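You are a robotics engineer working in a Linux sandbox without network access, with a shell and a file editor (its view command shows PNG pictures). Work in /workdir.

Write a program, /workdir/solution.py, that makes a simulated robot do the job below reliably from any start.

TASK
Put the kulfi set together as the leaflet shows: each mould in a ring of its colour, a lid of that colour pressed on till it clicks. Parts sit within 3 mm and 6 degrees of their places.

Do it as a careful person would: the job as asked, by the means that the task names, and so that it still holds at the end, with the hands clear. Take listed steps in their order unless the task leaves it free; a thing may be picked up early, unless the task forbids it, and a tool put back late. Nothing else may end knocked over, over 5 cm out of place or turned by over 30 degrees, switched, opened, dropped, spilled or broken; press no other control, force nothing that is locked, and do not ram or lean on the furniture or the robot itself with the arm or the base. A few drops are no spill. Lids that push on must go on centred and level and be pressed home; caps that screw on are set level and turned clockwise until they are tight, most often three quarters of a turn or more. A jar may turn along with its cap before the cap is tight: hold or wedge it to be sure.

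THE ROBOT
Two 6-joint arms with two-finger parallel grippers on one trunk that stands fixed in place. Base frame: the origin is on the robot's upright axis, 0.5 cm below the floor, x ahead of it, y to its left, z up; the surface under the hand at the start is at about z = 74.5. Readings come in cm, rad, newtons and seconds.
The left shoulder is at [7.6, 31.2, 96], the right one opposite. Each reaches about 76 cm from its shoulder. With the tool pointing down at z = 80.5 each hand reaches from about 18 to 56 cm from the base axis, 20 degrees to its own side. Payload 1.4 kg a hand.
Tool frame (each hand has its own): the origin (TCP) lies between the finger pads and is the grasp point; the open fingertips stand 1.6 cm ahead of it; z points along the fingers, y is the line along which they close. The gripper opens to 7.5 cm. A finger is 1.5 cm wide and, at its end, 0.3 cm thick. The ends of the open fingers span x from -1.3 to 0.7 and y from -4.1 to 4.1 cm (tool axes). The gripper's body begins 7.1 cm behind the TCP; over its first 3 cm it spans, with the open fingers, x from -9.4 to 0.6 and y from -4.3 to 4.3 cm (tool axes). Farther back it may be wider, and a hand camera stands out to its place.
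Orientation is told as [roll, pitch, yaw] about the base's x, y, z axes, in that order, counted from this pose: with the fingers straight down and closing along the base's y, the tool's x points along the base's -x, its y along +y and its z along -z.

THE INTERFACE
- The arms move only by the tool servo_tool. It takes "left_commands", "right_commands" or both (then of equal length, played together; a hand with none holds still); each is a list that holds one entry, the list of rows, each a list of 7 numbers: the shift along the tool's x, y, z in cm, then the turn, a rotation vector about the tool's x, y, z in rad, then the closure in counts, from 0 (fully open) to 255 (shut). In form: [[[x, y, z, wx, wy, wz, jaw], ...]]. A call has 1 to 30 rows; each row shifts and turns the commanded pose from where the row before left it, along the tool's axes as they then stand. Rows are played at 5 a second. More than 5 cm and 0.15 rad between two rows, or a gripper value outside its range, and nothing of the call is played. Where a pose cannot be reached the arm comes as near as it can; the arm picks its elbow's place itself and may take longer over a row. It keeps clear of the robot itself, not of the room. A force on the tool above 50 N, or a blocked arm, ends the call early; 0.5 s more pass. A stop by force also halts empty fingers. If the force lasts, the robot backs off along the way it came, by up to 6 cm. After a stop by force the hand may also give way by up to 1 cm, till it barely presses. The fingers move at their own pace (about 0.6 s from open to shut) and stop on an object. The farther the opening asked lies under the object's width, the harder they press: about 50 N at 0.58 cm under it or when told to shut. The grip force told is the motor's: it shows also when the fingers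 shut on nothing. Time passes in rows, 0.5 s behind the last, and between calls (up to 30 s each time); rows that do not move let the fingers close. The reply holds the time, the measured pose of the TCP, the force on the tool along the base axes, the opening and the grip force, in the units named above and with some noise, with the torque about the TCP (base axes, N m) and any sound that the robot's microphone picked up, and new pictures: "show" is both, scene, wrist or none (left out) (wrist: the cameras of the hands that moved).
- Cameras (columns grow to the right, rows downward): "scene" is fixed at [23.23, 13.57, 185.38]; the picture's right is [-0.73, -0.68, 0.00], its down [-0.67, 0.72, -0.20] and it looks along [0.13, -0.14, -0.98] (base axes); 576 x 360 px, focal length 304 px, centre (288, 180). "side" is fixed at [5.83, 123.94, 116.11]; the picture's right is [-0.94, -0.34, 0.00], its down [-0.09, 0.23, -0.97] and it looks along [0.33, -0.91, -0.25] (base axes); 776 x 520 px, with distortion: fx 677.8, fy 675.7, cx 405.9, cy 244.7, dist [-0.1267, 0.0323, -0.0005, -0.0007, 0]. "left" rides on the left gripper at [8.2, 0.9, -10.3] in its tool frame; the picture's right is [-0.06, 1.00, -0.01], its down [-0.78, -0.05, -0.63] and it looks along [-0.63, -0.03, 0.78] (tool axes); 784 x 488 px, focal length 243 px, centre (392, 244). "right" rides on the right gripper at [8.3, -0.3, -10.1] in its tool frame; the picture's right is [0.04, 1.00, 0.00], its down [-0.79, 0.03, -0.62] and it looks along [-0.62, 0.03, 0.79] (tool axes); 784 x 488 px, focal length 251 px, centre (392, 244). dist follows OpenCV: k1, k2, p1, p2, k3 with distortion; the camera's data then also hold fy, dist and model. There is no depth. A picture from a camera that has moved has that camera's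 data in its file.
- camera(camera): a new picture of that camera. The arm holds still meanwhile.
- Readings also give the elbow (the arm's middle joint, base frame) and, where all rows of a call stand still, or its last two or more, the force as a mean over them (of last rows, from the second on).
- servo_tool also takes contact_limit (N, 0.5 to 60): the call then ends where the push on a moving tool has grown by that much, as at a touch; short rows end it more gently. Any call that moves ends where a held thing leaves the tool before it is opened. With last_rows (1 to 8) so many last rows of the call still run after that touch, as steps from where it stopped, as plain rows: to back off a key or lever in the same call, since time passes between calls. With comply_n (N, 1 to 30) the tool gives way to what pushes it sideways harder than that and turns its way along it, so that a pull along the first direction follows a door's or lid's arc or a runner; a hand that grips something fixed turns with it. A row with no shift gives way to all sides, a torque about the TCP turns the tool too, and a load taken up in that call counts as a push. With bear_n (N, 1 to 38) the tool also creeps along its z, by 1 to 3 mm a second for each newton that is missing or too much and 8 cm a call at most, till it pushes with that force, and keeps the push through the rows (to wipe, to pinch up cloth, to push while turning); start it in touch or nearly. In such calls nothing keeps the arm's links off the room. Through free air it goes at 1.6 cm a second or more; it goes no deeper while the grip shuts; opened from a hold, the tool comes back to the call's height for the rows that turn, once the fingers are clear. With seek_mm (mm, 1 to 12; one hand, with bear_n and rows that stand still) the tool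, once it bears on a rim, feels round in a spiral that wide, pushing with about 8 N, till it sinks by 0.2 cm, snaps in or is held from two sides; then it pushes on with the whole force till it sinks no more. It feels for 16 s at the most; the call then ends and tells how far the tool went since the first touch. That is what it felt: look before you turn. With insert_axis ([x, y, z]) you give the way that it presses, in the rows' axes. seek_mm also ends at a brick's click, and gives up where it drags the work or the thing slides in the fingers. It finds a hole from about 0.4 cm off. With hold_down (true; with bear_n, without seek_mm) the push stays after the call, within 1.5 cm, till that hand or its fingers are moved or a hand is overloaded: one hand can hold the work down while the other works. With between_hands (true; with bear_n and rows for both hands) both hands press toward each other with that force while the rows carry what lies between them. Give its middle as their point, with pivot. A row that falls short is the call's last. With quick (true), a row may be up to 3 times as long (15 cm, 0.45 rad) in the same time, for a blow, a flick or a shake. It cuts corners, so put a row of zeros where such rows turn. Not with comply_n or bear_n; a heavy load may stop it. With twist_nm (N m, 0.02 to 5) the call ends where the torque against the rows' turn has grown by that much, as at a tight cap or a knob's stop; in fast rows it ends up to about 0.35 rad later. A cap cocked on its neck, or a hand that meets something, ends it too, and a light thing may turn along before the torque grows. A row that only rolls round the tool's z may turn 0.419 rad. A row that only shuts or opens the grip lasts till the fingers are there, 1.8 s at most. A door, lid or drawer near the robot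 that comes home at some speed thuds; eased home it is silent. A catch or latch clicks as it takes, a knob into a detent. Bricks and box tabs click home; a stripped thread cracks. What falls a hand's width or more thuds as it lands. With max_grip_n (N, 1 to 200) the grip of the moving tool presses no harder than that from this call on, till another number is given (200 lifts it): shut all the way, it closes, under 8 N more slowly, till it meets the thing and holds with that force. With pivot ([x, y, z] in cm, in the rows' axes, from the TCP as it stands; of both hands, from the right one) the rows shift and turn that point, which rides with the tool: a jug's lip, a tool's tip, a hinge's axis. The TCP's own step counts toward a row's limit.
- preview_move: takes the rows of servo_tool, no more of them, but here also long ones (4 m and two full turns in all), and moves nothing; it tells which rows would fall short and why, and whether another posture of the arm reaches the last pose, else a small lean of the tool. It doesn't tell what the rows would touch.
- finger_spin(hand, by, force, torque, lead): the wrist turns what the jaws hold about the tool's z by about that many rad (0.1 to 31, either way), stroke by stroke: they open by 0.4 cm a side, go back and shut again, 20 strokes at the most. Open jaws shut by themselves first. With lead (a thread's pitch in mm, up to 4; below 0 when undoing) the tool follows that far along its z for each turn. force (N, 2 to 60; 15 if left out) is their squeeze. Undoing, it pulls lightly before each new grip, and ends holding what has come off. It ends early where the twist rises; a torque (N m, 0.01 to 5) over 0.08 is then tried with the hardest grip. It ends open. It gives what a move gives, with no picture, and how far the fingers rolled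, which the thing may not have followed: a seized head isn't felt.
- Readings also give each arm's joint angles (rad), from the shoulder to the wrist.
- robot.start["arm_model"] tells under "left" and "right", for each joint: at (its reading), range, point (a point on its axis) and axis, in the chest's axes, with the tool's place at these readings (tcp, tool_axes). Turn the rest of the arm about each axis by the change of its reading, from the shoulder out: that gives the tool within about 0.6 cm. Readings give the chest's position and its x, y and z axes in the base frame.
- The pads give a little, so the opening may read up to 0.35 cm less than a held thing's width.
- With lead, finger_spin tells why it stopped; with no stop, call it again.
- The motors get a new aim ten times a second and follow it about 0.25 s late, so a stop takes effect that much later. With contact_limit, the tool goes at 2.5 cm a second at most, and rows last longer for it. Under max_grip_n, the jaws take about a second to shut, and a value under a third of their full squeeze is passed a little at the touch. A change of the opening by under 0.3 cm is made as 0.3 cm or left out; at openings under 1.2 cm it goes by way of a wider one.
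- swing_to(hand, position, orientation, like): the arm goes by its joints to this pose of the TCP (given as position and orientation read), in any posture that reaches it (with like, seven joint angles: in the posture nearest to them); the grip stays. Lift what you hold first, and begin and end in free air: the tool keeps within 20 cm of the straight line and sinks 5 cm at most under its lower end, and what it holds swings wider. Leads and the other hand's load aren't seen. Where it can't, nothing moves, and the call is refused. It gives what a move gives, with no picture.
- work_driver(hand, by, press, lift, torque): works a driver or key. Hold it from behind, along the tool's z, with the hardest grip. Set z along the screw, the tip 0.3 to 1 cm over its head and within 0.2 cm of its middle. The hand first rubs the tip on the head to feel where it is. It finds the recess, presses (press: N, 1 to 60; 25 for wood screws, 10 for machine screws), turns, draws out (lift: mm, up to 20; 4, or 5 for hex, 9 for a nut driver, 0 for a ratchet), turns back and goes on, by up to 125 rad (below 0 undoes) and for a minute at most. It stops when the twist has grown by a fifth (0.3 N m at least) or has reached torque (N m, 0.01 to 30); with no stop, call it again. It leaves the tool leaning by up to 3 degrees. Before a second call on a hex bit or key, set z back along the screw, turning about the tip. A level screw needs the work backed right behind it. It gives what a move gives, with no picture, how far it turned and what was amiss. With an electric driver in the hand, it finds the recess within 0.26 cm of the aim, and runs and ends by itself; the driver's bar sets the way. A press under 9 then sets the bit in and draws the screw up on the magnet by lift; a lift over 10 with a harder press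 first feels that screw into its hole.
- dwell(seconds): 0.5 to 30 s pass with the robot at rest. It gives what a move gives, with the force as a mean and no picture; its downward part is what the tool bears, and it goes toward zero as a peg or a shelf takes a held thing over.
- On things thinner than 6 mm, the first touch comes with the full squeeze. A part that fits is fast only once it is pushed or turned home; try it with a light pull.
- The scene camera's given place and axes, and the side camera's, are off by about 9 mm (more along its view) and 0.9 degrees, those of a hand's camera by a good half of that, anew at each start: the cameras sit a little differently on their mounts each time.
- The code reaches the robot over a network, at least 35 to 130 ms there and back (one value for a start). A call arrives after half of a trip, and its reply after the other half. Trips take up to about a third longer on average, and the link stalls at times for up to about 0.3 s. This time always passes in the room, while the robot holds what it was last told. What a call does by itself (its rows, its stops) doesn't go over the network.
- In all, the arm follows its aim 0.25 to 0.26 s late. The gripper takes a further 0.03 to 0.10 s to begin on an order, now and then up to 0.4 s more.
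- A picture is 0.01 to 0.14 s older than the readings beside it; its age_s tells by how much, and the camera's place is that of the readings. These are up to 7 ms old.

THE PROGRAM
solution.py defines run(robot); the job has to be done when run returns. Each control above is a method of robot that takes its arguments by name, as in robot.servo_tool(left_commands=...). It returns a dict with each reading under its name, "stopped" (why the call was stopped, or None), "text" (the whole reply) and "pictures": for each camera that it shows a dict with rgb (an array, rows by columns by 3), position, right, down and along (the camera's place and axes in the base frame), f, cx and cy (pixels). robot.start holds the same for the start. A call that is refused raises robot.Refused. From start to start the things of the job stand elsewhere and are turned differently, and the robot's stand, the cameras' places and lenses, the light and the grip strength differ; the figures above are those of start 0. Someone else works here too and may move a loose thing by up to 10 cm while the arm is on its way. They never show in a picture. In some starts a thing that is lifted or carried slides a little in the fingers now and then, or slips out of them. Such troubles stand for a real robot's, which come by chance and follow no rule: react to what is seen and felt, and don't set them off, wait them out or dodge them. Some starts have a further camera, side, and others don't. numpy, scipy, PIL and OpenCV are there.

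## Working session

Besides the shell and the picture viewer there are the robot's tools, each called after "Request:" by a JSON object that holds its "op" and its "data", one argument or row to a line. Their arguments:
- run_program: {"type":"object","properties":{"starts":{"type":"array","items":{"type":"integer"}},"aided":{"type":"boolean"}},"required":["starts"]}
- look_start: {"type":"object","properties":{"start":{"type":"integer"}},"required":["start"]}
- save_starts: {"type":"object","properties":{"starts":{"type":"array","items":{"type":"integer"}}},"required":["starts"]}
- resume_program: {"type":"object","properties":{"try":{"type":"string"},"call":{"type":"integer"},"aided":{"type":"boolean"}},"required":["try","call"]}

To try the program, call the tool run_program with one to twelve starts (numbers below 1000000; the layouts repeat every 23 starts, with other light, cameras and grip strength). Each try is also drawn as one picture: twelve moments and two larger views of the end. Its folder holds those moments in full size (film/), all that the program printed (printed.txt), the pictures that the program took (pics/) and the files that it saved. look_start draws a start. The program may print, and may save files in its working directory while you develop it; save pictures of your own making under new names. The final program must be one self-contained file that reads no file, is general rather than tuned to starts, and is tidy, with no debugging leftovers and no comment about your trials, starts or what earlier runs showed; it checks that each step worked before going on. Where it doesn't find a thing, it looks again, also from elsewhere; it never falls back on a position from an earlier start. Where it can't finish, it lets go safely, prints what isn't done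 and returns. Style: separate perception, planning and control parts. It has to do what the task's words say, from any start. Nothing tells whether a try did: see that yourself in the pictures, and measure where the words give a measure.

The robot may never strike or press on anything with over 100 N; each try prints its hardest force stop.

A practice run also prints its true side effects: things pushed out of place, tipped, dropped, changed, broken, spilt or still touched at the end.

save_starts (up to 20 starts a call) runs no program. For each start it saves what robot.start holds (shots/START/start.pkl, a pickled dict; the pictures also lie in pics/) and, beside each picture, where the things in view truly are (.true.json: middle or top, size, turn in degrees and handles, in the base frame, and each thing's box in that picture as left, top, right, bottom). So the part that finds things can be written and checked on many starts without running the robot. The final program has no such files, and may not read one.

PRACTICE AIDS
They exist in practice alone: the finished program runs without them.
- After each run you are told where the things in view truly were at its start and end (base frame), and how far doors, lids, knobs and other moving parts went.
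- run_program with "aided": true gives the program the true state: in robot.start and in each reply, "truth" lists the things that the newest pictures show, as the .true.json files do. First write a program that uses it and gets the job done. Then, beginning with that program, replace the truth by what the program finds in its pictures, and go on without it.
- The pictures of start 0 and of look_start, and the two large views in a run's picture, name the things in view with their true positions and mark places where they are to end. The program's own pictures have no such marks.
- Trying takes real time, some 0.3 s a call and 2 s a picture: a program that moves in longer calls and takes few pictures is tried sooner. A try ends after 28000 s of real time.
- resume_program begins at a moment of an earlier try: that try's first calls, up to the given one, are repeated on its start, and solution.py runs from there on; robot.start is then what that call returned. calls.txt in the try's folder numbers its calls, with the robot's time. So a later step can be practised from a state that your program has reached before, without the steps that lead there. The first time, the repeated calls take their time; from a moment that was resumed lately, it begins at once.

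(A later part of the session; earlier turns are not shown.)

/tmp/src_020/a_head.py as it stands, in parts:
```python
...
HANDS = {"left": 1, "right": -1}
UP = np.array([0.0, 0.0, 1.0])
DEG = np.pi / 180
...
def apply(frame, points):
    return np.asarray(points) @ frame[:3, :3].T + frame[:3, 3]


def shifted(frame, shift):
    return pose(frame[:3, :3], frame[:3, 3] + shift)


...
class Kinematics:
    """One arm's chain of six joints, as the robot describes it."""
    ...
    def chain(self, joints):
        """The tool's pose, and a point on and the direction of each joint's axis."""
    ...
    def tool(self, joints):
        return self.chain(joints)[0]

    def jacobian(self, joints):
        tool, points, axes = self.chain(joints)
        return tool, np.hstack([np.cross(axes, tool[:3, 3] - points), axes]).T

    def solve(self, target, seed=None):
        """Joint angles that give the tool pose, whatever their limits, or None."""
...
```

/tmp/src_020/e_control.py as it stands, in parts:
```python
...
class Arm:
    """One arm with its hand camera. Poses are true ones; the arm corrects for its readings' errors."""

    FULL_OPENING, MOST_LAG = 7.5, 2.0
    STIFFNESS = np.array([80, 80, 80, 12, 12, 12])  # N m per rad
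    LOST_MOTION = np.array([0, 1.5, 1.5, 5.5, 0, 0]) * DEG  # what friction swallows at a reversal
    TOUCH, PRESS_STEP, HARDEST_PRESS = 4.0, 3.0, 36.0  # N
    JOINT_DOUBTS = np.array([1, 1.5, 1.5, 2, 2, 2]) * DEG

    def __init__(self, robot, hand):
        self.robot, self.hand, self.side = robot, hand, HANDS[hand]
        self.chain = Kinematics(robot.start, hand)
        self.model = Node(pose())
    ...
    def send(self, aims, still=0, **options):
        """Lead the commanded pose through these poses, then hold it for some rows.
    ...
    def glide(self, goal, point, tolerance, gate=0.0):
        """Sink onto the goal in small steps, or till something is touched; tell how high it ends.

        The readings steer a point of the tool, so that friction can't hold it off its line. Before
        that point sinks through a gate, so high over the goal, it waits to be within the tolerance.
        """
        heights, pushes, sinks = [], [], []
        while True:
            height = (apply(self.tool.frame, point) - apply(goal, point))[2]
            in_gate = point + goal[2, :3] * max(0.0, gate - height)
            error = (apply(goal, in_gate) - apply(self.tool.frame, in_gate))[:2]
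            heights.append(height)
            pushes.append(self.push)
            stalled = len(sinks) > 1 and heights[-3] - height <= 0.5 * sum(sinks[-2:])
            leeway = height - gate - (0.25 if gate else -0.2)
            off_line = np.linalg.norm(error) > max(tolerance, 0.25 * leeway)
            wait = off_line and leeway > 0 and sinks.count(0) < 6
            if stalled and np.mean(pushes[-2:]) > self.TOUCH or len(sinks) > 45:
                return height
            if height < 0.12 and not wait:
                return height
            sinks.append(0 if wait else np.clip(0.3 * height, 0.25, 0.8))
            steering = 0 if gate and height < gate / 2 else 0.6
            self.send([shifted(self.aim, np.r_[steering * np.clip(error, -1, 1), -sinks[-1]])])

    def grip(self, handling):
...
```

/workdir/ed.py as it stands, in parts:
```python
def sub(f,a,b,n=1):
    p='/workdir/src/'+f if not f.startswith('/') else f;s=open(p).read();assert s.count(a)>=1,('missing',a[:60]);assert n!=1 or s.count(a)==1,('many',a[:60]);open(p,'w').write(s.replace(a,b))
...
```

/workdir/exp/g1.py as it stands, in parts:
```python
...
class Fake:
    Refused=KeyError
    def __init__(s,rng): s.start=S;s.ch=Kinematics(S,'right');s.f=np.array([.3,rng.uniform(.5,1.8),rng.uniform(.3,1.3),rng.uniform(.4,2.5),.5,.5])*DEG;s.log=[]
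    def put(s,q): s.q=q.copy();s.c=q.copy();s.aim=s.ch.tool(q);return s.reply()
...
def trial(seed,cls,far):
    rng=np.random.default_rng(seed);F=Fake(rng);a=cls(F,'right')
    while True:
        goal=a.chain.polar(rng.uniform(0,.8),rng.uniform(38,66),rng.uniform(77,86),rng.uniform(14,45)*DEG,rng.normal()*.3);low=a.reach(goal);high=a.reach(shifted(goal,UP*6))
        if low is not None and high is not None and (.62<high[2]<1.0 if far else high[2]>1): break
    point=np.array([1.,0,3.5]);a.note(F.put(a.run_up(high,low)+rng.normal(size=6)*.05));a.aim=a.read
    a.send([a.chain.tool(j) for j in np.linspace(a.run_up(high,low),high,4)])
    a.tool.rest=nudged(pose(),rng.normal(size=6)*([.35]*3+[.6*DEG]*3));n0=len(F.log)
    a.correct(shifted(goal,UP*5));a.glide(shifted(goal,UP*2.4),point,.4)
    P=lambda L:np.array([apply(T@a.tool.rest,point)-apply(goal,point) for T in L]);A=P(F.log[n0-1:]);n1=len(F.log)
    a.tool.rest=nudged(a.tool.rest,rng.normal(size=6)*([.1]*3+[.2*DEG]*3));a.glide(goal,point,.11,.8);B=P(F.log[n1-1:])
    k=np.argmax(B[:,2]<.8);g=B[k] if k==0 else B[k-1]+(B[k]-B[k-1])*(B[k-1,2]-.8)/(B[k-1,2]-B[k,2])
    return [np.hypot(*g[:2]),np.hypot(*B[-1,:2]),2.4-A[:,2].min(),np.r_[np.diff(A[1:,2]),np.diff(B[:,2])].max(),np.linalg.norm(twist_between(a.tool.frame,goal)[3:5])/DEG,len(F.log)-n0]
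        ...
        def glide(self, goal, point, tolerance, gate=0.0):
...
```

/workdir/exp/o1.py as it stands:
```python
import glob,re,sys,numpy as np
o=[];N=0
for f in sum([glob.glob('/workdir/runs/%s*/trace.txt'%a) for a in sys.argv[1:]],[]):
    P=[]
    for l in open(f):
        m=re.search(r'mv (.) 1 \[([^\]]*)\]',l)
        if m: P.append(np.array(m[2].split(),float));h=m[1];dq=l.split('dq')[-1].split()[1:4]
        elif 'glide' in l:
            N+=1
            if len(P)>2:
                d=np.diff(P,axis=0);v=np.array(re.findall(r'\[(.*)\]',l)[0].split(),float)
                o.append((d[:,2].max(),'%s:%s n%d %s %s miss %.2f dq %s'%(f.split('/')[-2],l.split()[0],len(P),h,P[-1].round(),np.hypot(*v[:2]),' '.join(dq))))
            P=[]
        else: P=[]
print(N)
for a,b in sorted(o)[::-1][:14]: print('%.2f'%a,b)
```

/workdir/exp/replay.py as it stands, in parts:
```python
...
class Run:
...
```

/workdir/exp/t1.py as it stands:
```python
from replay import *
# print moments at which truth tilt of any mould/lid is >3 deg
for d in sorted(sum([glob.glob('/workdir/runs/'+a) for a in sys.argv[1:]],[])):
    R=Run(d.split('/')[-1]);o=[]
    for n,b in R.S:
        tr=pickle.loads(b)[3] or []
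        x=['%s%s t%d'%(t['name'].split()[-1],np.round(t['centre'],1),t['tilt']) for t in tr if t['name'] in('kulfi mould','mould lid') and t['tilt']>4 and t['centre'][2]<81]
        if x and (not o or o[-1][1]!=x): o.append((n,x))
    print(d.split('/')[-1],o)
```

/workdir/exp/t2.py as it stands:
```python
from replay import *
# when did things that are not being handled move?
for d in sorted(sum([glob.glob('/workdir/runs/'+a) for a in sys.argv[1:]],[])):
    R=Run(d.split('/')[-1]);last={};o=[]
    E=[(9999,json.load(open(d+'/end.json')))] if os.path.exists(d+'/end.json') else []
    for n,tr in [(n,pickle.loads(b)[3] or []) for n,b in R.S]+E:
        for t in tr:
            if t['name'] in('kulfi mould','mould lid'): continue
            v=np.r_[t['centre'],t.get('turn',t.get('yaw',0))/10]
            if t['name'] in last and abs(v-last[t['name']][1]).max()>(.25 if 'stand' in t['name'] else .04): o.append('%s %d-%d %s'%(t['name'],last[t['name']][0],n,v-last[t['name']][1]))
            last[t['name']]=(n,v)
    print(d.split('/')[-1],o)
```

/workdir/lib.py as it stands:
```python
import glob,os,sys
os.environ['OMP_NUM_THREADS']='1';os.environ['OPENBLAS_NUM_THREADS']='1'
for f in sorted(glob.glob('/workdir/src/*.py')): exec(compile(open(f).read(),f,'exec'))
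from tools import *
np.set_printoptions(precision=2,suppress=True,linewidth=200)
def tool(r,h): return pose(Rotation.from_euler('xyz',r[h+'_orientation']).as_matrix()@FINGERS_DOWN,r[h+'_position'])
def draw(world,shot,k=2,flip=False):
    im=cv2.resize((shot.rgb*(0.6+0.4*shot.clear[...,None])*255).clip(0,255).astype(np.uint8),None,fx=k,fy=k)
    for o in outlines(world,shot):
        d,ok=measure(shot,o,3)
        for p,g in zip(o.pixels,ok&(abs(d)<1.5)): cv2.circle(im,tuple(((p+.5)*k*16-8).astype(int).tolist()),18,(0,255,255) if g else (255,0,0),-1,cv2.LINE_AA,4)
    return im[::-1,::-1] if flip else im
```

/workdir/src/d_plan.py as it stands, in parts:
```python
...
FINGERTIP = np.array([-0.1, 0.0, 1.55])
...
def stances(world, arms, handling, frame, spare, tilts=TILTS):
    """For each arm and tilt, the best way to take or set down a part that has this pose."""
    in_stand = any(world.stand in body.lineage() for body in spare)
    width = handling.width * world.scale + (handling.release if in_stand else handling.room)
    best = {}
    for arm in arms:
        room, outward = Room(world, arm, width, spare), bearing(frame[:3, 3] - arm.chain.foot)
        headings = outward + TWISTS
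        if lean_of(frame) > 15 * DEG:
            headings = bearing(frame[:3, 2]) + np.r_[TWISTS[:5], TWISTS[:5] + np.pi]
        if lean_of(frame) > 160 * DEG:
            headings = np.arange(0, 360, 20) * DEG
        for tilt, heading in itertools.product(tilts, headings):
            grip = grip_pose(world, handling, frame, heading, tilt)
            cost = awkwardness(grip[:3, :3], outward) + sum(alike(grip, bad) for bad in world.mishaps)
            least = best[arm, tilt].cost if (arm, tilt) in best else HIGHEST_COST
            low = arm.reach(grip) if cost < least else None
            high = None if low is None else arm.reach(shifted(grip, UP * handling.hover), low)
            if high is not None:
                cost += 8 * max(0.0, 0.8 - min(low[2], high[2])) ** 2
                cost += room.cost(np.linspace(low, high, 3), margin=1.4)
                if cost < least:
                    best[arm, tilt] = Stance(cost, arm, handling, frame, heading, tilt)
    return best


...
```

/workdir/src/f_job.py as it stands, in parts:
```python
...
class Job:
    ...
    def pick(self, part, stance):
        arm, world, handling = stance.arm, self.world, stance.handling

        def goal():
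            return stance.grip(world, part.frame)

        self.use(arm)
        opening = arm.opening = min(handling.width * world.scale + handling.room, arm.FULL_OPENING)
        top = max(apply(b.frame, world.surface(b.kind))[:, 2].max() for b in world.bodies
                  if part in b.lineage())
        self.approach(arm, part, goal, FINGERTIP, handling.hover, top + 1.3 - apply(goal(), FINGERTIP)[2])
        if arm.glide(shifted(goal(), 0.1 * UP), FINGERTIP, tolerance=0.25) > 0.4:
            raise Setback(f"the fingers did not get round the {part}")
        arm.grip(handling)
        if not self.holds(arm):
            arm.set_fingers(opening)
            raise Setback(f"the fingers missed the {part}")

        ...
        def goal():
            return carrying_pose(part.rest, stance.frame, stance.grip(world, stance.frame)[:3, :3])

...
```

```bash
cd /workdir/exp; sed -i 's/(.62<high\[2\]<1.0 if far else high\[2\]>1)/(.42<high[2]<.58 if far else .58<high[2]<.8)/; s/rng.uniform(.5,1.8),rng.uniform(.3,1.3),rng.uniform(.4,2.5)/rng.uniform(.8,2.0),rng.uniform(.3,1.2),rng.uniform(.4,2.)/; s/\[.35\]\*3/[.45]*3/' g1.py
(python g1.py now 1.5 "9,.5" "1.5,.6" "1.5,.6,0,10,.6,3" >/tmp/a0 & python g1.py "1.,1,0,10" "1.5,.6,1,10" "1.5,.6,1,10,.6,3" "2,.5,0,10,.6,2" > /tmp/a1; wait); cat /tmp/a0 /tmp/a1
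cat > g3.py <<'E'
from replay import *
import re
o=[]
for d in glob.glob('/workdir/runs/019*')+glob.glob('/workdir/runs/020*'):
    S=pickle.load(open(d+'/snaps.pkl','rb'));ch={h:Kinematics(S[2],h) for h in HANDS};R=Run(d.split('/')[-1])
    for n,b in S[0]:
        W,sh,ex,_=pickle.loads(b)
        if len(sh)==1:
            q=ch[R.pic[sh[0][3]].split('_')[-1][:-4]].solve(sh[0][0].parent.rest);o.append(0 if q is None else q[2])
print(len(o),np.percentile(o,[1,2,5,10,20,50]))
E
python g3.py; cat p1.py
```

```text
now          far1 gate [0.04 0.13 0.88] end [0.08 0.4  1.15] under [0.04 0.35 0.64] rise [0.   1.03 2.45] tilt [0.72 1.89 3.45] n 16.3
now          far0 gate [0.04 0.11 0.18] end [0.07 0.24 0.41] under [0.01 0.15 0.69] rise [-0.08  0.53  1.99] tilt [0.65 1.81 2.27] n 16.6
1.5          far1 gate [0.03 0.1  0.13] end [0.07 0.26 0.49] under [0.02 0.13 0.41] rise [-0.02  0.24  0.77] tilt [0.6  1.44 2.55] n 16.5
1.5          far0 gate [0.04 0.1  0.13] end [0.07 0.24 0.43] under [0.01 0.12 0.33] rise [-0.09  0.18  0.63] tilt [0.64 1.82 2.28] n 16.4
9,.5         far1 gate [0.04 0.11 0.17] end [0.08 0.27 0.47] under [0.03 0.15 0.69] rise [0.   0.81 1.95] tilt [0.61 1.48 2.68] n 16.7
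9,.5         far0 gate [0.04 0.11 0.15] end [0.07 0.22 0.41] under [0.01 0.13 0.45] rise [-0.08  0.31  1.16] tilt [0.63 1.81 2.26] n 16.5
1.5,.6       far1 gate [0.04 0.09 0.13] end [0.07 0.26 0.49] under [0.02 0.13 0.41] rise [-0.02  0.24  0.77] tilt [0.6  1.47 2.55] n 16.6
1.5,.6       far0 gate [0.04 0.1  0.13] end [0.07 0.24 0.43] under [0.01 0.12 0.33] rise [-0.09  0.16  0.63] tilt [0.63 1.81 2.26] n 16.5
1.5,.6,0,10,.6,3 far1 gate [0.04 0.09 0.14] end [0.1  0.26 0.63] under [0.02 0.14 0.37] rise [0.   0.8  1.02] tilt [0.83 2.18 3.69] n 17.8
1.5,.6,0,10,.6,3 far0 gate [0.04 0.09 0.14] end [0.07 0.25 0.5 ] under [0.02 0.12 0.21] rise [-0.08  0.4   0.83] tilt [0.71 1.81 2.39] n 16.8
1.,1,0,10    far1 gate [0.04 0.1  0.14] end [0.07 0.24 0.47] under [0.01 0.14 0.27] rise [-0.05  0.17  0.57] tilt [0.58 1.47 2.51] n 16.7
1.,1,0,10    far0 gate [0.04 0.11 0.14] end [0.06 0.23 0.44] under [0.01 0.12 0.16] rise [-0.12  0.14  0.53] tilt [0.64 1.81 2.26] n 16.4
1.5,.6,1,10  far1 gate [0.04 0.1  0.2 ] end [0.07 0.25 0.49] under [0.03 0.13 0.28] rise [-0.02  0.36  1.02] tilt [0.6  1.47 2.55] n 16.9
1.5,.6,1,10  far0 gate [0.04 0.1  0.13] end [0.07 0.24 0.43] under [0.01 0.12 0.21] rise [-0.09  0.3   0.63] tilt [0.63 1.81 2.26] n 16.6
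1.5,.6,1,10,.6,3 far1 gate [0.04 0.09 0.14] end [0.1  0.26 0.46] under [0.02 0.13 0.38] rise [0.   0.83 1.06] tilt [0.88 2.1  3.69] n 18.2
1.5,.6,1,10,.6,3 far0 gate [0.04 0.1  0.13] end [0.07 0.25 0.48] under [0.02 0.12 0.23] rise [-0.08  0.43  0.83] tilt [0.71 1.81 2.39] n 17.0
2,.5,0,10,.6,2 far1 gate [0.04 0.1  0.13] end [0.1  0.28 0.59] under [0.03 0.17 0.55] rise [0.04 1.08 1.4 ] tilt [0.86 2.2  3.69] n 17.8
2,.5,0,10,.6,2 far0 gate [0.04 0.09 0.13] end [0.08 0.26 0.58] under [0.01 0.12 0.42] rise [-0.03  0.54  1.14] tilt [0.77 1.91 2.4 ] n 16.8
1378 [0.48 0.52 0.63 0.72 0.81 1.14]
import sys; sys.path[:0]=['/workdir']
from lib import *
import time,types
def worlds(sl):
    for st,W,shots in pickle.load(open('/tmp/cal.pkl','rb'))[sl]:
        S=log(8,st)[0][2];J=Job(types.SimpleNamespace(start=S));
        for b in W.bodies: b.__dict__.update(askew=False,doubted=False,fumbles=0,clicked=False)
        W.clutter=Clutter(W,shots[0],shots[1:]);W.table.settle();J.world=W;W.mishaps=[]
        for a,s in zip(J.arms,(shots[1],shots[5])):
            a.model.slack[:]=s.carrier.parent.slack;a.model.slack[6:9]*=-1;a.mount=s.mount
            assert all(a.chain.reach(high_pose(a,x)) is not None for x in LOOKOUTS+[PARKED])
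        yield st,W,J
if __name__=='__main__':
  for st,W,J in worlds(slice(int(sys.argv[1]),None,2)):
    o=[];t=time.time()
    while open_steps(W) and len(o)<30:
        s=open_steps(W)[0];T=J.plan(s)
        if T.cost>HIGHEST_COST: o.append('FAIL');break
        a=T.take.arm
        o.append('%s%s%.0f:%.1f/%.1f%s'%(s.kind[0],a.hand[0].upper(),T.take.tilt/DEG,T.take.cost,T.put.cost,'' if T.seat else '>'))
        if len(o)==1: R=plan_route(W,a,a.reach(shifted(T.take.grip(W,T.part.frame),7*UP)))
        if T.seat: T.part.hang(T.seat,T.seat.frame@W.seat(s.kind));T.part.clicked=True
        else: T.part.hang(W.table,T.put.frame)
    print(st,'%.0fs'%(time.time()-t),' '.join(o),flush=True)
```

```bash
cd /workdir && python - <<'E'
from ed import *
sub('e_control.py','''            wait = off_line and leeway > 0 and sinks.count(0) < 6
''','''            wait = off_line and leeway > 0 and sinks.count(0) < 10
''')
sub('e_control.py','''            steering = 0 if gate and height < gate / 2 else 0.6
            self.send([shifted(self.aim, np.r_[steering * np.clip(error, -1, 1), -sinks[-1]])])
''','''            gain = 0 if gate and height < gate / 2 else 0.6
            self.send([shifted(self.aim, np.r_[self.steering(gain * error), -sinks[-1]])])

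    def steering(self, way):
        """A level step, cut short where the joints would turn so far that one that sticks upsets it."""
        turns = np.linalg.solve(self.chain.jacobian(self.joints)[1], np.r_[way, np.zeros(4)])
        return way / max(1.0, abs(turns).max() / self.MOST_STEERING)
''')
sub('e_control.py','''    FULL_OPENING, MOST_LAG = 7.5, 2.0
''','''    FULL_OPENING, MOST_LAG, MOST_STEERING = 7.5, 2.0, 1.2 * DEG
''')
sub('d_plan.py','cost += 8 * max(0.0, 0.8','cost += 16 * max(0.0, 0.8')
sub('f_job.py','''        if arm.glide(shifted(goal(), 0.1 * UP), FINGERTIP, tolerance=0.25) > 0.4:
''','''        height = arm.glide(shifted(goal(), 0.1 * UP), FINGERTIP, tolerance=0.25)
        aside = (apply(arm.tool.frame, FINGERTIP) - apply(goal(), FINGERTIP))[:2]
        if height > 0.4 or np.linalg.norm(aside) > 0.7:
''')
E
./build.sh; cd exp; python g1.py now; (python p1.py 0 > /tmp/a0 & python p1.py 1 > /tmp/a1; wait); cat /tmp/a0 /tmp/a1 | awk '{n=gsub(/>/,">"); f=gsub(/FAIL/,"FAIL"); printf "%s:r%d%s ",$1,n,f?"FAIL":""}'
```

```text
1939 solution.py
now          far1 gate [0.04 0.1  0.18] end [0.07 0.25 0.49] under [0.02 0.13 0.45] rise [-0.04  0.22  0.69] tilt [0.6  1.54 2.55] n 16.7
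now          far0 gate [0.04 0.1  0.14] end [0.07 0.22 0.43] under [0.01 0.12 0.24] rise [-0.1   0.19  0.48] tilt [0.66 1.81 2.26] n 16.4Traceback (most recent call last):
  File "/workdir/exp/p1.py", line 17, in <module>
    s=open_steps(W)[0];T=J.plan(s)
                         ~~~~~~^^^
  File "/workdir/src/f_job.py", line 216, in plan
    parts = parts_for(world, step)
  File "/workdir/src/d_plan.py", line 347, in parts_for
    if part.sort == (step.kind, step.colour) and part.stray == (not step.seat)]
       ^^^^^^^^^
AttributeError: 'Body' object has no attribute 'sort'. Did you mean: 'score'?
Traceback (most recent call last):
  File "/workdir/exp/p1.py", line 17, in <module>
    s=open_steps(W)[0];T=J.plan(s)
                         ~~~~~~^^^
  File "/workdir/src/f_job.py", line 216, in plan
    parts = parts_for(world, step)
  File "/workdir/src/d_plan.py", line 347, in parts_for
    if part.sort == (step.kind, step.colour) and part.stray == (not step.seat)]
       ^^^^^^^^^
AttributeError: 'Body' object has no attribute 'sort'. Did you mean: 'score'?
```

Request:
{"op": "run_program", "data": {
  "starts": [40,41,39,125,178,168,150,13],
  "aided": true
}}

```text
start 40: the program ran to its end; ended at 844 s after 636 calls; force stops 0; side effects: none; picture: runs/028_start40/film.png
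truly, at the start (base frame, cm): kulfi stand middle [52.9, 3.2, 76.1], turned -84.0 degrees; kulfi mould middle [63.0, 24.9, 78.1], turned 65.0 degrees; kulfi mould middle [49.8, -29.3, 78.1], turned 112.0 degrees; kulfi mould middle [57.4, -31.4, 78.1], turned 95.0 degrees; kulfi mould middle [46.4, 19.5, 78.1], turned 77.0 degrees; kulfi mould middle [55.2, 21.7, 78.1], turned 90.0 degrees; kulfi mould middle [59.3, -15.9, 78.1], turned 78.0 degrees; mould lid middle [44.0, 32.4, 75.3], turned 72.0 degrees; mould lid middle [43.5, -14.4, 75.3], turned 42.0 degrees; mould lid middle [48.1, 39.3, 75.3], turned 57.0 degrees; mould lid middle [53.7, -41.3, 75.3], turned 44.0 degrees; mould lid middle [42.8, -27.8, 75.3], turned 91.0 degrees; mould lid middle [70.3, 36.4, 75.3], turned 82.0 degrees; pepper mill middle [36.8, -44.8, 82.9], turned -42.0 degrees; dark green bottle middle [59.4, 59.6, 86.5], turned -80.0 degrees
truly, at the end (base frame, cm): kulfi stand middle [53.0, 3.2, 76.1], turned -84.0 degrees; kulfi mould middle [55.6, 10.1, 78.7], turned 48.0 degrees; kulfi mould middle [49.0, 9.4, 78.7], turned 153.0 degrees; kulfi mould middle [49.7, 2.8, 78.7], turned 146.0 degrees; kulfi mould middle [56.3, 3.5, 78.7], turned 38.0 degrees; kulfi mould middle [50.5, -3.8, 78.7], turned 49.0 degrees; kulfi mould middle [57.0, -3.0, 78.7], turned 115.0 degrees; mould lid middle [55.6, 10.1, 83.5], turned 47.0 degrees; mould lid middle [49.0, 9.4, 83.5], turned 62.0 degrees; mould lid middle [56.3, 3.5, 83.5], turned 17.0 degrees; mould lid middle [49.7, 2.8, 83.5], turned 108.0 degrees; mould lid middle [57.0, -3.0, 83.5], turned 115.0 degrees; mould lid middle [50.5, -3.8, 83.5], turned 39.0 degrees; pepper mill middle [36.8, -44.8, 82.9], turned -42.0 degrees
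calls 635 cpu 34

start 41: the program ran to its end; ended at 769 s after 628 calls; force stops 0; side effects: none; picture: runs/028_start41/film.png
truly, at the start (base frame, cm): kulfi stand middle [53.7, 12.1, 76.1], turned -94.0 degrees; kulfi mould middle [63.6, -3.1, 78.2], turned 87.0 degrees; kulfi mould middle [57.9, -6.5, 78.2], turned 119.0 degrees; kulfi mould middle [41.7, 31.3, 78.2], turned 65.0 degrees; kulfi mould middle [50.9, 41.3, 78.2], turned 67.0 degrees; kulfi mould middle [60.1, 36.2, 78.2], turned 125.0 degrees; kulfi mould middle [38.8, -13.8, 78.2], turned 93.0 degrees; mould lid middle [52.1, 49.4, 75.2], turned 101.0 degrees; mould lid middle [63.6, -21.6, 75.2], turned 82.0 degrees; mould lid middle [52.7, -15.2, 75.2], turned 131.0 degrees; mould lid middle [37.4, -1.4, 75.2], turned 73.0 degrees; mould lid middle [44.4, 41.3, 75.2], turned 107.0 degrees; mould lid middle [44.3, 52.9, 75.2], turned 90.0 degrees; pepper mill middle [53.3, -40.8, 82.9], turned -28.0 degrees
truly, at the end (base frame, cm): kulfi stand middle [53.8, 12.1, 76.1], turned -94.0 degrees; kulfi mould middle [50.9, 19.3, 78.9], turned 104.0 degrees; kulfi mould middle [57.8, 18.7, 78.9], turned 130.0 degrees; kulfi mould middle [50.3, 12.4, 78.9], turned 18.0 degrees; kulfi mould middle [57.3, 11.8, 78.9], turned -8.0 degrees; kulfi mould middle [49.9, 5.5, 78.9], turned 125.0 degrees; kulfi mould middle [56.7, 5.0, 78.9], turned 80.0 degrees; mould lid middle [57.8, 18.7, 83.8], turned 90.0 degrees; mould lid middle [50.9, 19.3, 83.8], turned 146.0 degrees; mould lid middle [50.3, 12.4, 83.8], turned 154.0 degrees; mould lid middle [57.3, 11.8, 83.8], turned 99.0 degrees; mould lid middle [56.7, 5.0, 83.8], turned 64.0 degrees; mould lid middle [49.9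, 5.5, 83.8], turned 30.0 degrees
calls 627 cpu 34

start 39: the program ran to its end; ended at 877 s after 700 calls; force stops 0; side effects: none; picture: runs/028_start39/film.png
truly, at the start (base frame, cm): kulfi stand middle [51.6, 12.4, 75.9], turned -94.0 degrees; kulfi mould middle [55.0, -23.4, 77.9], turned 90.0 degrees; kulfi mould middle [66.8, -7.3, 77.9], turned 65.0 degrees; kulfi mould middle [42.9, -20.5, 77.9], turned 79.0 degrees; kulfi mould middle [38.5, 26.3, 77.9], turned 134.0 degrees; kulfi mould middle [59.3, 34.8, 77.9], turned 51.0 degrees; kulfi mould middle [48.5, 27.1, 77.9], turned 111.0 degrees; mould lid middle [52.8, 33.8, 75.0], turned 99.0 degrees; mould lid middle [55.7, 50.0, 75.0], turned 70.0 degrees; mould lid middle [66.4, -26.5, 75.0], turned 123.0 degrees; mould lid middle [37.0, -0.9, 75.0], turned 107.0 degrees; mould lid middle [43.4, 46.8, 75.0], turned 93.0 degrees; mould lid middle [47.4, -29.8, 75.0], turned 127.0 degrees; mill case middle [21.3, 61.0, 80.8], turned 37.0 degrees; canister middle [38.9, -47.8, 82.0], turned 66.0 degrees
truly, at the end (base frame, cm): kulfi stand middle [51.6, 12.5, 75.9], turned -94.0 degrees; kulfi mould middle [55.5, 18.8, 78.5], turned 166.0 degrees; kulfi mould middle [48.8, 19.2, 78.5], turned 93.0 degrees; kulfi mould middle [48.4, 12.7, 78.5], turned 111.0 degrees; kulfi mould middle [54.9, 12.3, 78.5], turned 82.0 degrees; kulfi mould middle [47.9, 6.1, 78.5], turned 87.0 degrees; kulfi mould middle [54.5, 5.6, 78.5], turned 62.0 degrees; mould lid middle [55.5, 18.8, 83.3], turned 59.0 degrees; mould lid middle [48.8, 19.2, 83.3], turned 33.0 degrees; mould lid middle [48.4, 12.7, 83.3], turned 165.0 degrees; mould lid middle [54.9, 12.3, 83.3], turned 133.0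 degrees; mould lid middle [54.5, 5.6, 83.3], turned 43.0 degrees; mould lid middle [47.9, 6.1, 83.3], turned 168.0 degrees; mill case middle [21.3, 61.0, 80.8], turned 37.0 degrees; canister middle [38.9, -47.8, 82.0], turned 66.0 degrees
Looking again, as a pink lid nearby is not where it was.
calls 699 cpu 43

start 125: the program ran to its end; ended at 787 s after 615 calls; force stops 0; side effects: none; picture: runs/028_start125/film.png
truly, at the start (base frame, cm): kulfi stand middle [44.5, 3.3, 76.8], turned -74.0 degrees; kulfi mould middle [65.3, -20.7, 79.0], turned 105.0 degrees; kulfi mould middle [47.4, 22.9, 79.0], turned 75.0 degrees; kulfi mould middle [55.0, 20.6, 79.0], turned 58.0 degrees; kulfi mould middle [63.2, 29.8, 79.0], turned 75.0 degrees; kulfi mould middle [58.1, -11.8, 79.0], turned 52.0 degrees; kulfi mould middle [42.6, -21.7, 79.0], turned 73.0 degrees; mould lid middle [54.1, 41.5, 76.0], turned 111.0 degrees; mould lid middle [39.4, 32.9, 76.0], turned 108.0 degrees; mould lid middle [67.2, -32.9, 76.0], turned 92.0 degrees; mould lid middle [40.5, -14.9, 76.0], turned 68.0 degrees; mould lid middle [65.3, 41.9, 76.0], turned 59.0 degrees; mould lid middle [56.6, -31.6, 76.0], turned 133.0 degrees; canister middle [36.6, 58.5, 82.8], turned -75.0 degrees; mill case middle [41.4, -45.8, 81.7], turned -93.0 degrees; dark green bottle middle [62.9, -52.5, 87.1], turned -159.0 degrees
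truly, at the end (base frame, cm): kulfi stand middle [44.5, 3.3, 76.8], turned -74.0 degrees; kulfi mould middle [39.3, 9.0, 79.7], turned 122.0 degrees; kulfi mould middle [46.0, 10.9, 79.7], turned 59.0 degrees; kulfi mould middle [47.9, 4.3, 79.7], turned 37.0 degrees; kulfi mould middle [41.2, 2.3, 79.7], turned 75.0 degrees; kulfi mould middle [43.2, -4.5, 79.7], turned 91.0 degrees; kulfi mould middle [49.9, -2.4, 79.7], turned 132.0 degrees; mould lid middle [46.0, 10.9, 84.7], turned 71.0 degrees; mould lid middle [39.3, 9.0, 84.7], turned 70.0 degrees; mould lid middle [41.2, 2.3, 84.7], turned 149.0 degrees; mould lid middle [47.9, 4.3, 84.7], turned 84.0 degrees; mould lid middle [43.2, -4.5, 84.7], turned 4.0 degrees; mould lid middle [49.9, -2.4, 84.7], turned 180.0 degrees; canister middle [36.6, 58.5, 82.8], turned -75.0 degrees; mill case middle [41.4, -45.8, 81.7], turned -93.0 degrees
calls 614 cpu 33

start 178: the program ran to its end; ended at 808 s after 607 calls; force stops 0; side effects: none; picture: runs/028_start178/film.png
truly, at the start (base frame, cm): kulfi stand middle [52.9, 3.2, 76.1], turned -84.0 degrees; kulfi mould middle [63.0, 24.9, 78.1], turned 65.0 degrees; kulfi mould middle [49.8, -29.3, 78.1], turned 112.0 degrees; kulfi mould middle [57.4, -31.4, 78.1], turned 95.0 degrees; kulfi mould middle [46.4, 19.5, 78.1], turned 77.0 degrees; kulfi mould middle [55.2, 21.7, 78.1], turned 90.0 degrees; kulfi mould middle [59.3, -15.9, 78.1], turned 78.0 degrees; mould lid middle [44.0, 32.4, 75.3], turned 72.0 degrees; mould lid middle [43.5, -14.4, 75.3], turned 42.0 degrees; mould lid middle [48.1, 39.3, 75.3], turned 57.0 degrees; mould lid middle [53.7, -41.3, 75.3], turned 44.0 degrees; mould lid middle [42.8, -27.8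, 75.3], turned 91.0 degrees; mould lid middle [70.3, 36.4, 75.3], turned 82.0 degrees; kitchen roll middle [49.3, 58.7, 85.4], turned -99.0 degrees; dark green bottle middle [29.9, -45.4, 86.5], turned -6.0 degrees
truly, at the end (base frame, cm): kulfi stand middle [52.9, 3.2, 76.1], turned -84.0 degrees; kulfi mould middle [55.6, 10.1, 78.7], turned 49.0 degrees; kulfi mould middle [49.0, 9.4, 78.7], turned 153.0 degrees; kulfi mould middle [49.7, 2.9, 78.7], turned 151.0 degrees; kulfi mould middle [56.3, 3.6, 78.7], turned 38.0 degrees; kulfi mould middle [50.5, -3.8, 78.7], turned 50.0 degrees; kulfi mould middle [57.0, -3.0, 78.7], turned 115.0 degrees; mould lid middle [55.6, 10.1, 83.5], turned 47.0 degrees; mould lid middle [49.0, 9.4, 83.5], turned 62.0 degrees; mould lid middle [56.3, 3.6, 83.5], turned 17.0 degrees; mould lid middle [49.7, 2.9, 83.5], turned 107.0 degrees; mould lid middle [57.0, -3.0, 83.5], turned 116.0 degrees; mould lid middle [50.5, -3.8, 83.5], turned 39.0 degrees; dark green bottle middle [29.9, -45.4, 86.5], turned -6.0 degrees
calls 606 cpu 32

start 168: the program ran to its end; ended at 846 s after 629 calls; force stops 0; side effects: none; picture: runs/028_start168/film.png
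truly, at the start (base frame, cm): kulfi stand middle [52.4, 8.8, 75.8], turned -52.0 degrees; kulfi mould middle [58.8, 37.4, 77.9], turned 56.0 degrees; kulfi mould middle [65.6, -22.2, 77.9], turned 81.0 degrees; kulfi mould middle [47.6, 24.7, 77.9], turned 51.0 degrees; kulfi mould middle [60.8, -13.5, 77.9], turned 68.0 degrees; kulfi mould middle [61.5, 29.3, 77.9], turned 76.0 degrees; kulfi mould middle [50.0, -17.8, 77.9], turned 108.0 degrees; mould lid middle [49.3, 44.6, 75.0], turned 118.0 degrees; mould lid middle [41.0, -30.8, 75.0], turned 55.0 degrees; mould lid middle [40.8, 34.0, 75.0], turned 88.0 degrees; mould lid middle [58.6, -32.9, 75.0], turned 89.0 degrees; mould lid middle [59.2, 47.7, 75.0], turned 94.0 degrees; mould lid middle [42.0, -11.8, 75.0], turned 119.0 degrees; kitchen roll middle [37.9, 63.6, 85.1], turned -60.0 degrees
truly, at the end (base frame, cm): kulfi stand middle [52.4, 8.8, 75.8], turned -52.0 degrees; kulfi mould middle [50.9, 16.3, 78.6], turned 30.0 degrees; kulfi mould middle [45.5, 12.1, 78.6], turned 119.0 degrees; kulfi mould middle [55.1, 10.9, 78.6], turned 37.0 degrees; kulfi mould middle [49.8, 6.7, 78.6], turned 84.0 degrees; kulfi mould middle [54.0, 1.3, 78.6], turned 84.0 degrees; kulfi mould middle [59.4, 5.5, 78.6], turned 142.0 degrees; mould lid middle [50.9, 16.3, 83.5], turned 84.0 degrees; mould lid middle [45.5, 12.1, 83.5], turned 102.0 degrees; mould lid middle [55.1, 10.9, 83.5], turned 61.0 degrees; mould lid middle [49.8, 6.7, 83.5], turned 131.0 degrees; mould lid middle [54.0, 1.3, 83.5], turned 45.0 degrees; mould lid middle [59.4, 5.5, 83.5], turned 166.0 degrees; kitchen roll middle [37.9, 63.6, 85.1], turned -60.0 degrees
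calls 628 cpu 35

start 150: the program ran to its end; ended at 743 s after 616 calls; force stops 0; side effects: none; picture: runs/028_start150/film.png
truly, at the start (base frame, cm): kulfi stand middle [52.8, 2.2, 75.9], turned -95.0 degrees; kulfi mould middle [60.7, 30.8, 78.1], turned 124.0 degrees; kulfi mould middle [62.4, 22.9, 78.1], turned 110.0 degrees; kulfi mould middle [40.9, -24.8, 78.1], turned 88.0 degrees; kulfi mould middle [40.7, 22.6, 78.1], turned 88.0 degrees; kulfi mould middle [67.2, -22.0, 78.1], turned 60.0 degrees; kulfi mould middle [55.4, -19.4, 78.1], turned 90.0 degrees; mould lid middle [57.2, 38.5, 75.0], turned 110.0 degrees; mould lid middle [50.2, 25.7, 75.0], turned 93.0 degrees; mould lid middle [38.7, 42.3, 75.0], turned 105.0 degrees; mould lid middle [47.3, -17.2, 75.0], turned 82.0 degrees; mould lid middle [59.4, -39.4, 75.0], turned 84.0 degrees; mould lid middle [45.6, -32.7, 75.0], turned 56.0 degrees
truly, at the end (base frame, cm): kulfi stand middle [52.8, 2.2, 75.9], turned -95.0 degrees; kulfi mould middle [57.1, 9.1, 78.9], turned 126.0 degrees; kulfi mould middle [49.8, 9.7, 78.9], turned 118.0 degrees; kulfi mould middle [56.6, 2.0, 78.9], turned 100.0 degrees; kulfi mould middle [49.3, 2.5, 78.9], turned 56.0 degrees; kulfi mould middle [48.7, -4.7, 78.9], turned 83.0 degrees; kulfi mould middle [55.9, -5.3, 78.9], turned 118.0 degrees; mould lid middle [49.8, 9.7, 84.1], turned 77.0 degrees; mould lid middle [57.1, 9.1, 84.1], turned 102.0 degrees; mould lid middle [56.6, 2.0, 84.1], turned 56.0 degrees; mould lid middle [49.3, 2.5, 84.1], turned 101.0 degrees; mould lid middle [48.7, -4.7, 84.1], turned 125.0 degrees; mould lid middle [55.9, -5.3, 84.1], turned 88.0 degrees
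calls 615 cpu 34

start 13: the program ran to its end; ended at 738 s after 605 calls; force stops 0; side effects: none; picture: runs/028_start13/film.png
truly, at the start (base frame, cm): kulfi stand middle [47.9, 0.7, 75.8], turned -86.0 degrees; kulfi mould middle [54.4, -19.7, 77.8], turned 92.0 degrees; kulfi mould middle [37.9, -22.2, 77.8], turned 81.0 degrees; kulfi mould middle [60.3, 27.9, 77.8], turned 99.0 degrees; kulfi mould middle [58.0, 15.5, 77.8], turned 66.0 degrees; kulfi mould middle [45.7, 21.8, 77.8], turned 109.0 degrees; kulfi mould middle [45.9, -22.4, 77.8], turned 59.0 degrees; mould lid middle [64.3, 41.4, 75.0], turned 144.0 degrees; mould lid middle [53.7, 40.6, 75.0], turned 84.0 degrees; mould lid middle [48.5, -15.5, 75.0], turned 56.0 degrees; mould lid middle [46.2, 29.6, 75.0], turned 52.0 degrees; mould lid middle [66.2, -33.9, 75.0], turned 93.0 degrees; mould lid middle [49.1, -28.6, 75.0], turned 116.0 degrees; steel tumbler middle [39.7, 53.1, 78.4], turned -17.0 degrees
truly, at the end (base frame, cm): kulfi stand middle [47.9, 0.7, 75.8], turned -86.0 degrees; kulfi mould middle [44.2, 7.0, 78.5], turned 116.0 degrees; kulfi mould middle [50.8, 7.5, 78.5], turned 111.0 degrees; kulfi mould middle [51.2, 0.9, 78.5], turned 68.0 degrees; kulfi mould middle [44.6, 0.5, 78.5], turned 31.0 degrees; kulfi mould middle [45.1, -6.1, 78.5], turned 79.0 degrees; kulfi mould middle [51.7, -5.6, 78.5], turned 115.0 degrees; mould lid middle [44.2, 7.0, 83.2], turned 102.0 degrees; mould lid middle [50.8, 7.5, 83.2], turned 46.0 degrees; mould lid middle [44.6, 0.5, 83.2], turned 75.0 degrees; mould lid middle [51.2, 0.9, 83.2], turned 20.0 degrees; mould lid middle [45.1, -6.1, 83.2], turned 129.0 degrees; mould lid middle [51.7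, -5.6, 83.2], turned 168.0 degrees; steel tumbler middle [39.7, 53.1, 78.4], turned -17.0 degrees
calls 604 cpu 34
```

```bash
cd /workdir; python exp/sum.py 028; cd exp; python t1.py '028*' | grep -v '\[\]$'; python t2.py '028*' | grep -v '\[\]$'; python o1.py 028 | head -6
```

```text
028_start13 OK   m6 l6 dz 0.0 604 snaps [21, 20, 20, 14, 24, 23] |  
028_start39 OK   m6 l6 dz 0.0 699 snaps [14, 18, 9, 21, 17, 16] | 331 a pink lid nearby moved; 567 HIGH 
028_start40 OK   m6 l6 dz 0.0 635 snaps [22, 23, 23, 23, 23, 22] |  
028_start41 OK   m6 l6 dz 0.0 627 snaps [8, 6, 7, 14, 12, 9] |  
028_start125 OK   m6 l6 dz 0.0 614 snaps [16, 17, 15, 14, 13, 19] |  
028_start150 OK   m6 l6 dz 0.0 615 snaps [14, 18, 19, 22, 11, 19] |  
028_start168 OK   m6 l6 dz 0.0 628 snaps [26, 24, 26, 21, 23, 22] |  
028_start178 OK   m6 l6 dz 0.0 606 snaps [14, 5, 10, 10, 13, 15] |  
395
1.06 028_start39:249 n7 r [47. 14. 87.] miss 0.92 dq 0.6 1.3 0.2
1.00 028_start39:263 n13 r [48. 14. 83.] miss 0.04 dq -0.2 0.7 0.2
0.62 028_start150:457 n11 l [56.  2. 86.] miss 0.02 dq 1.1 -1.7 1.7
0.32 028_start39:299 n8 l [54.  5. 87.] miss 0.11 dq 1.5 -1.4 1.1
0.31 028_start125:552 n12 r [50. -3. 87.] miss 0.13 dq 0.8 -1.9 1.9
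```

```bash
cd /workdir && ls && cat build.sh && wc -l src/*.py && ls runs 2>/dev/null | tail -5; ls -d *028* */*028* 2>/dev/null | head
```

```text
build.sh
dev.py
ed.py
exp
lib.py
o1
o2
pics
runs
scen.py
shots
solution.py
src
start0
tools.py
v
#!/bin/sh
cd /workdir; cat src/*.py > solution.py; [ "$1" = final ] || cat dev.py >> solution.py; python -c "import ast;ast.parse(open('solution.py').read())" && wc -l solution.py
  164 src/a_head.py
  205 src/b_world.py
  678 src/c_see.py
  347 src/d_plan.py
  175 src/e_control.py
  295 src/f_job.py
 1864 total
028_start168
028_start178
028_start39
028_start40
028_start41
runs/028_start125
runs/028_start13
runs/028_start150
runs/028_start168
runs/028_start178
runs/028_start39
runs/028_start40
runs/028_start41
```

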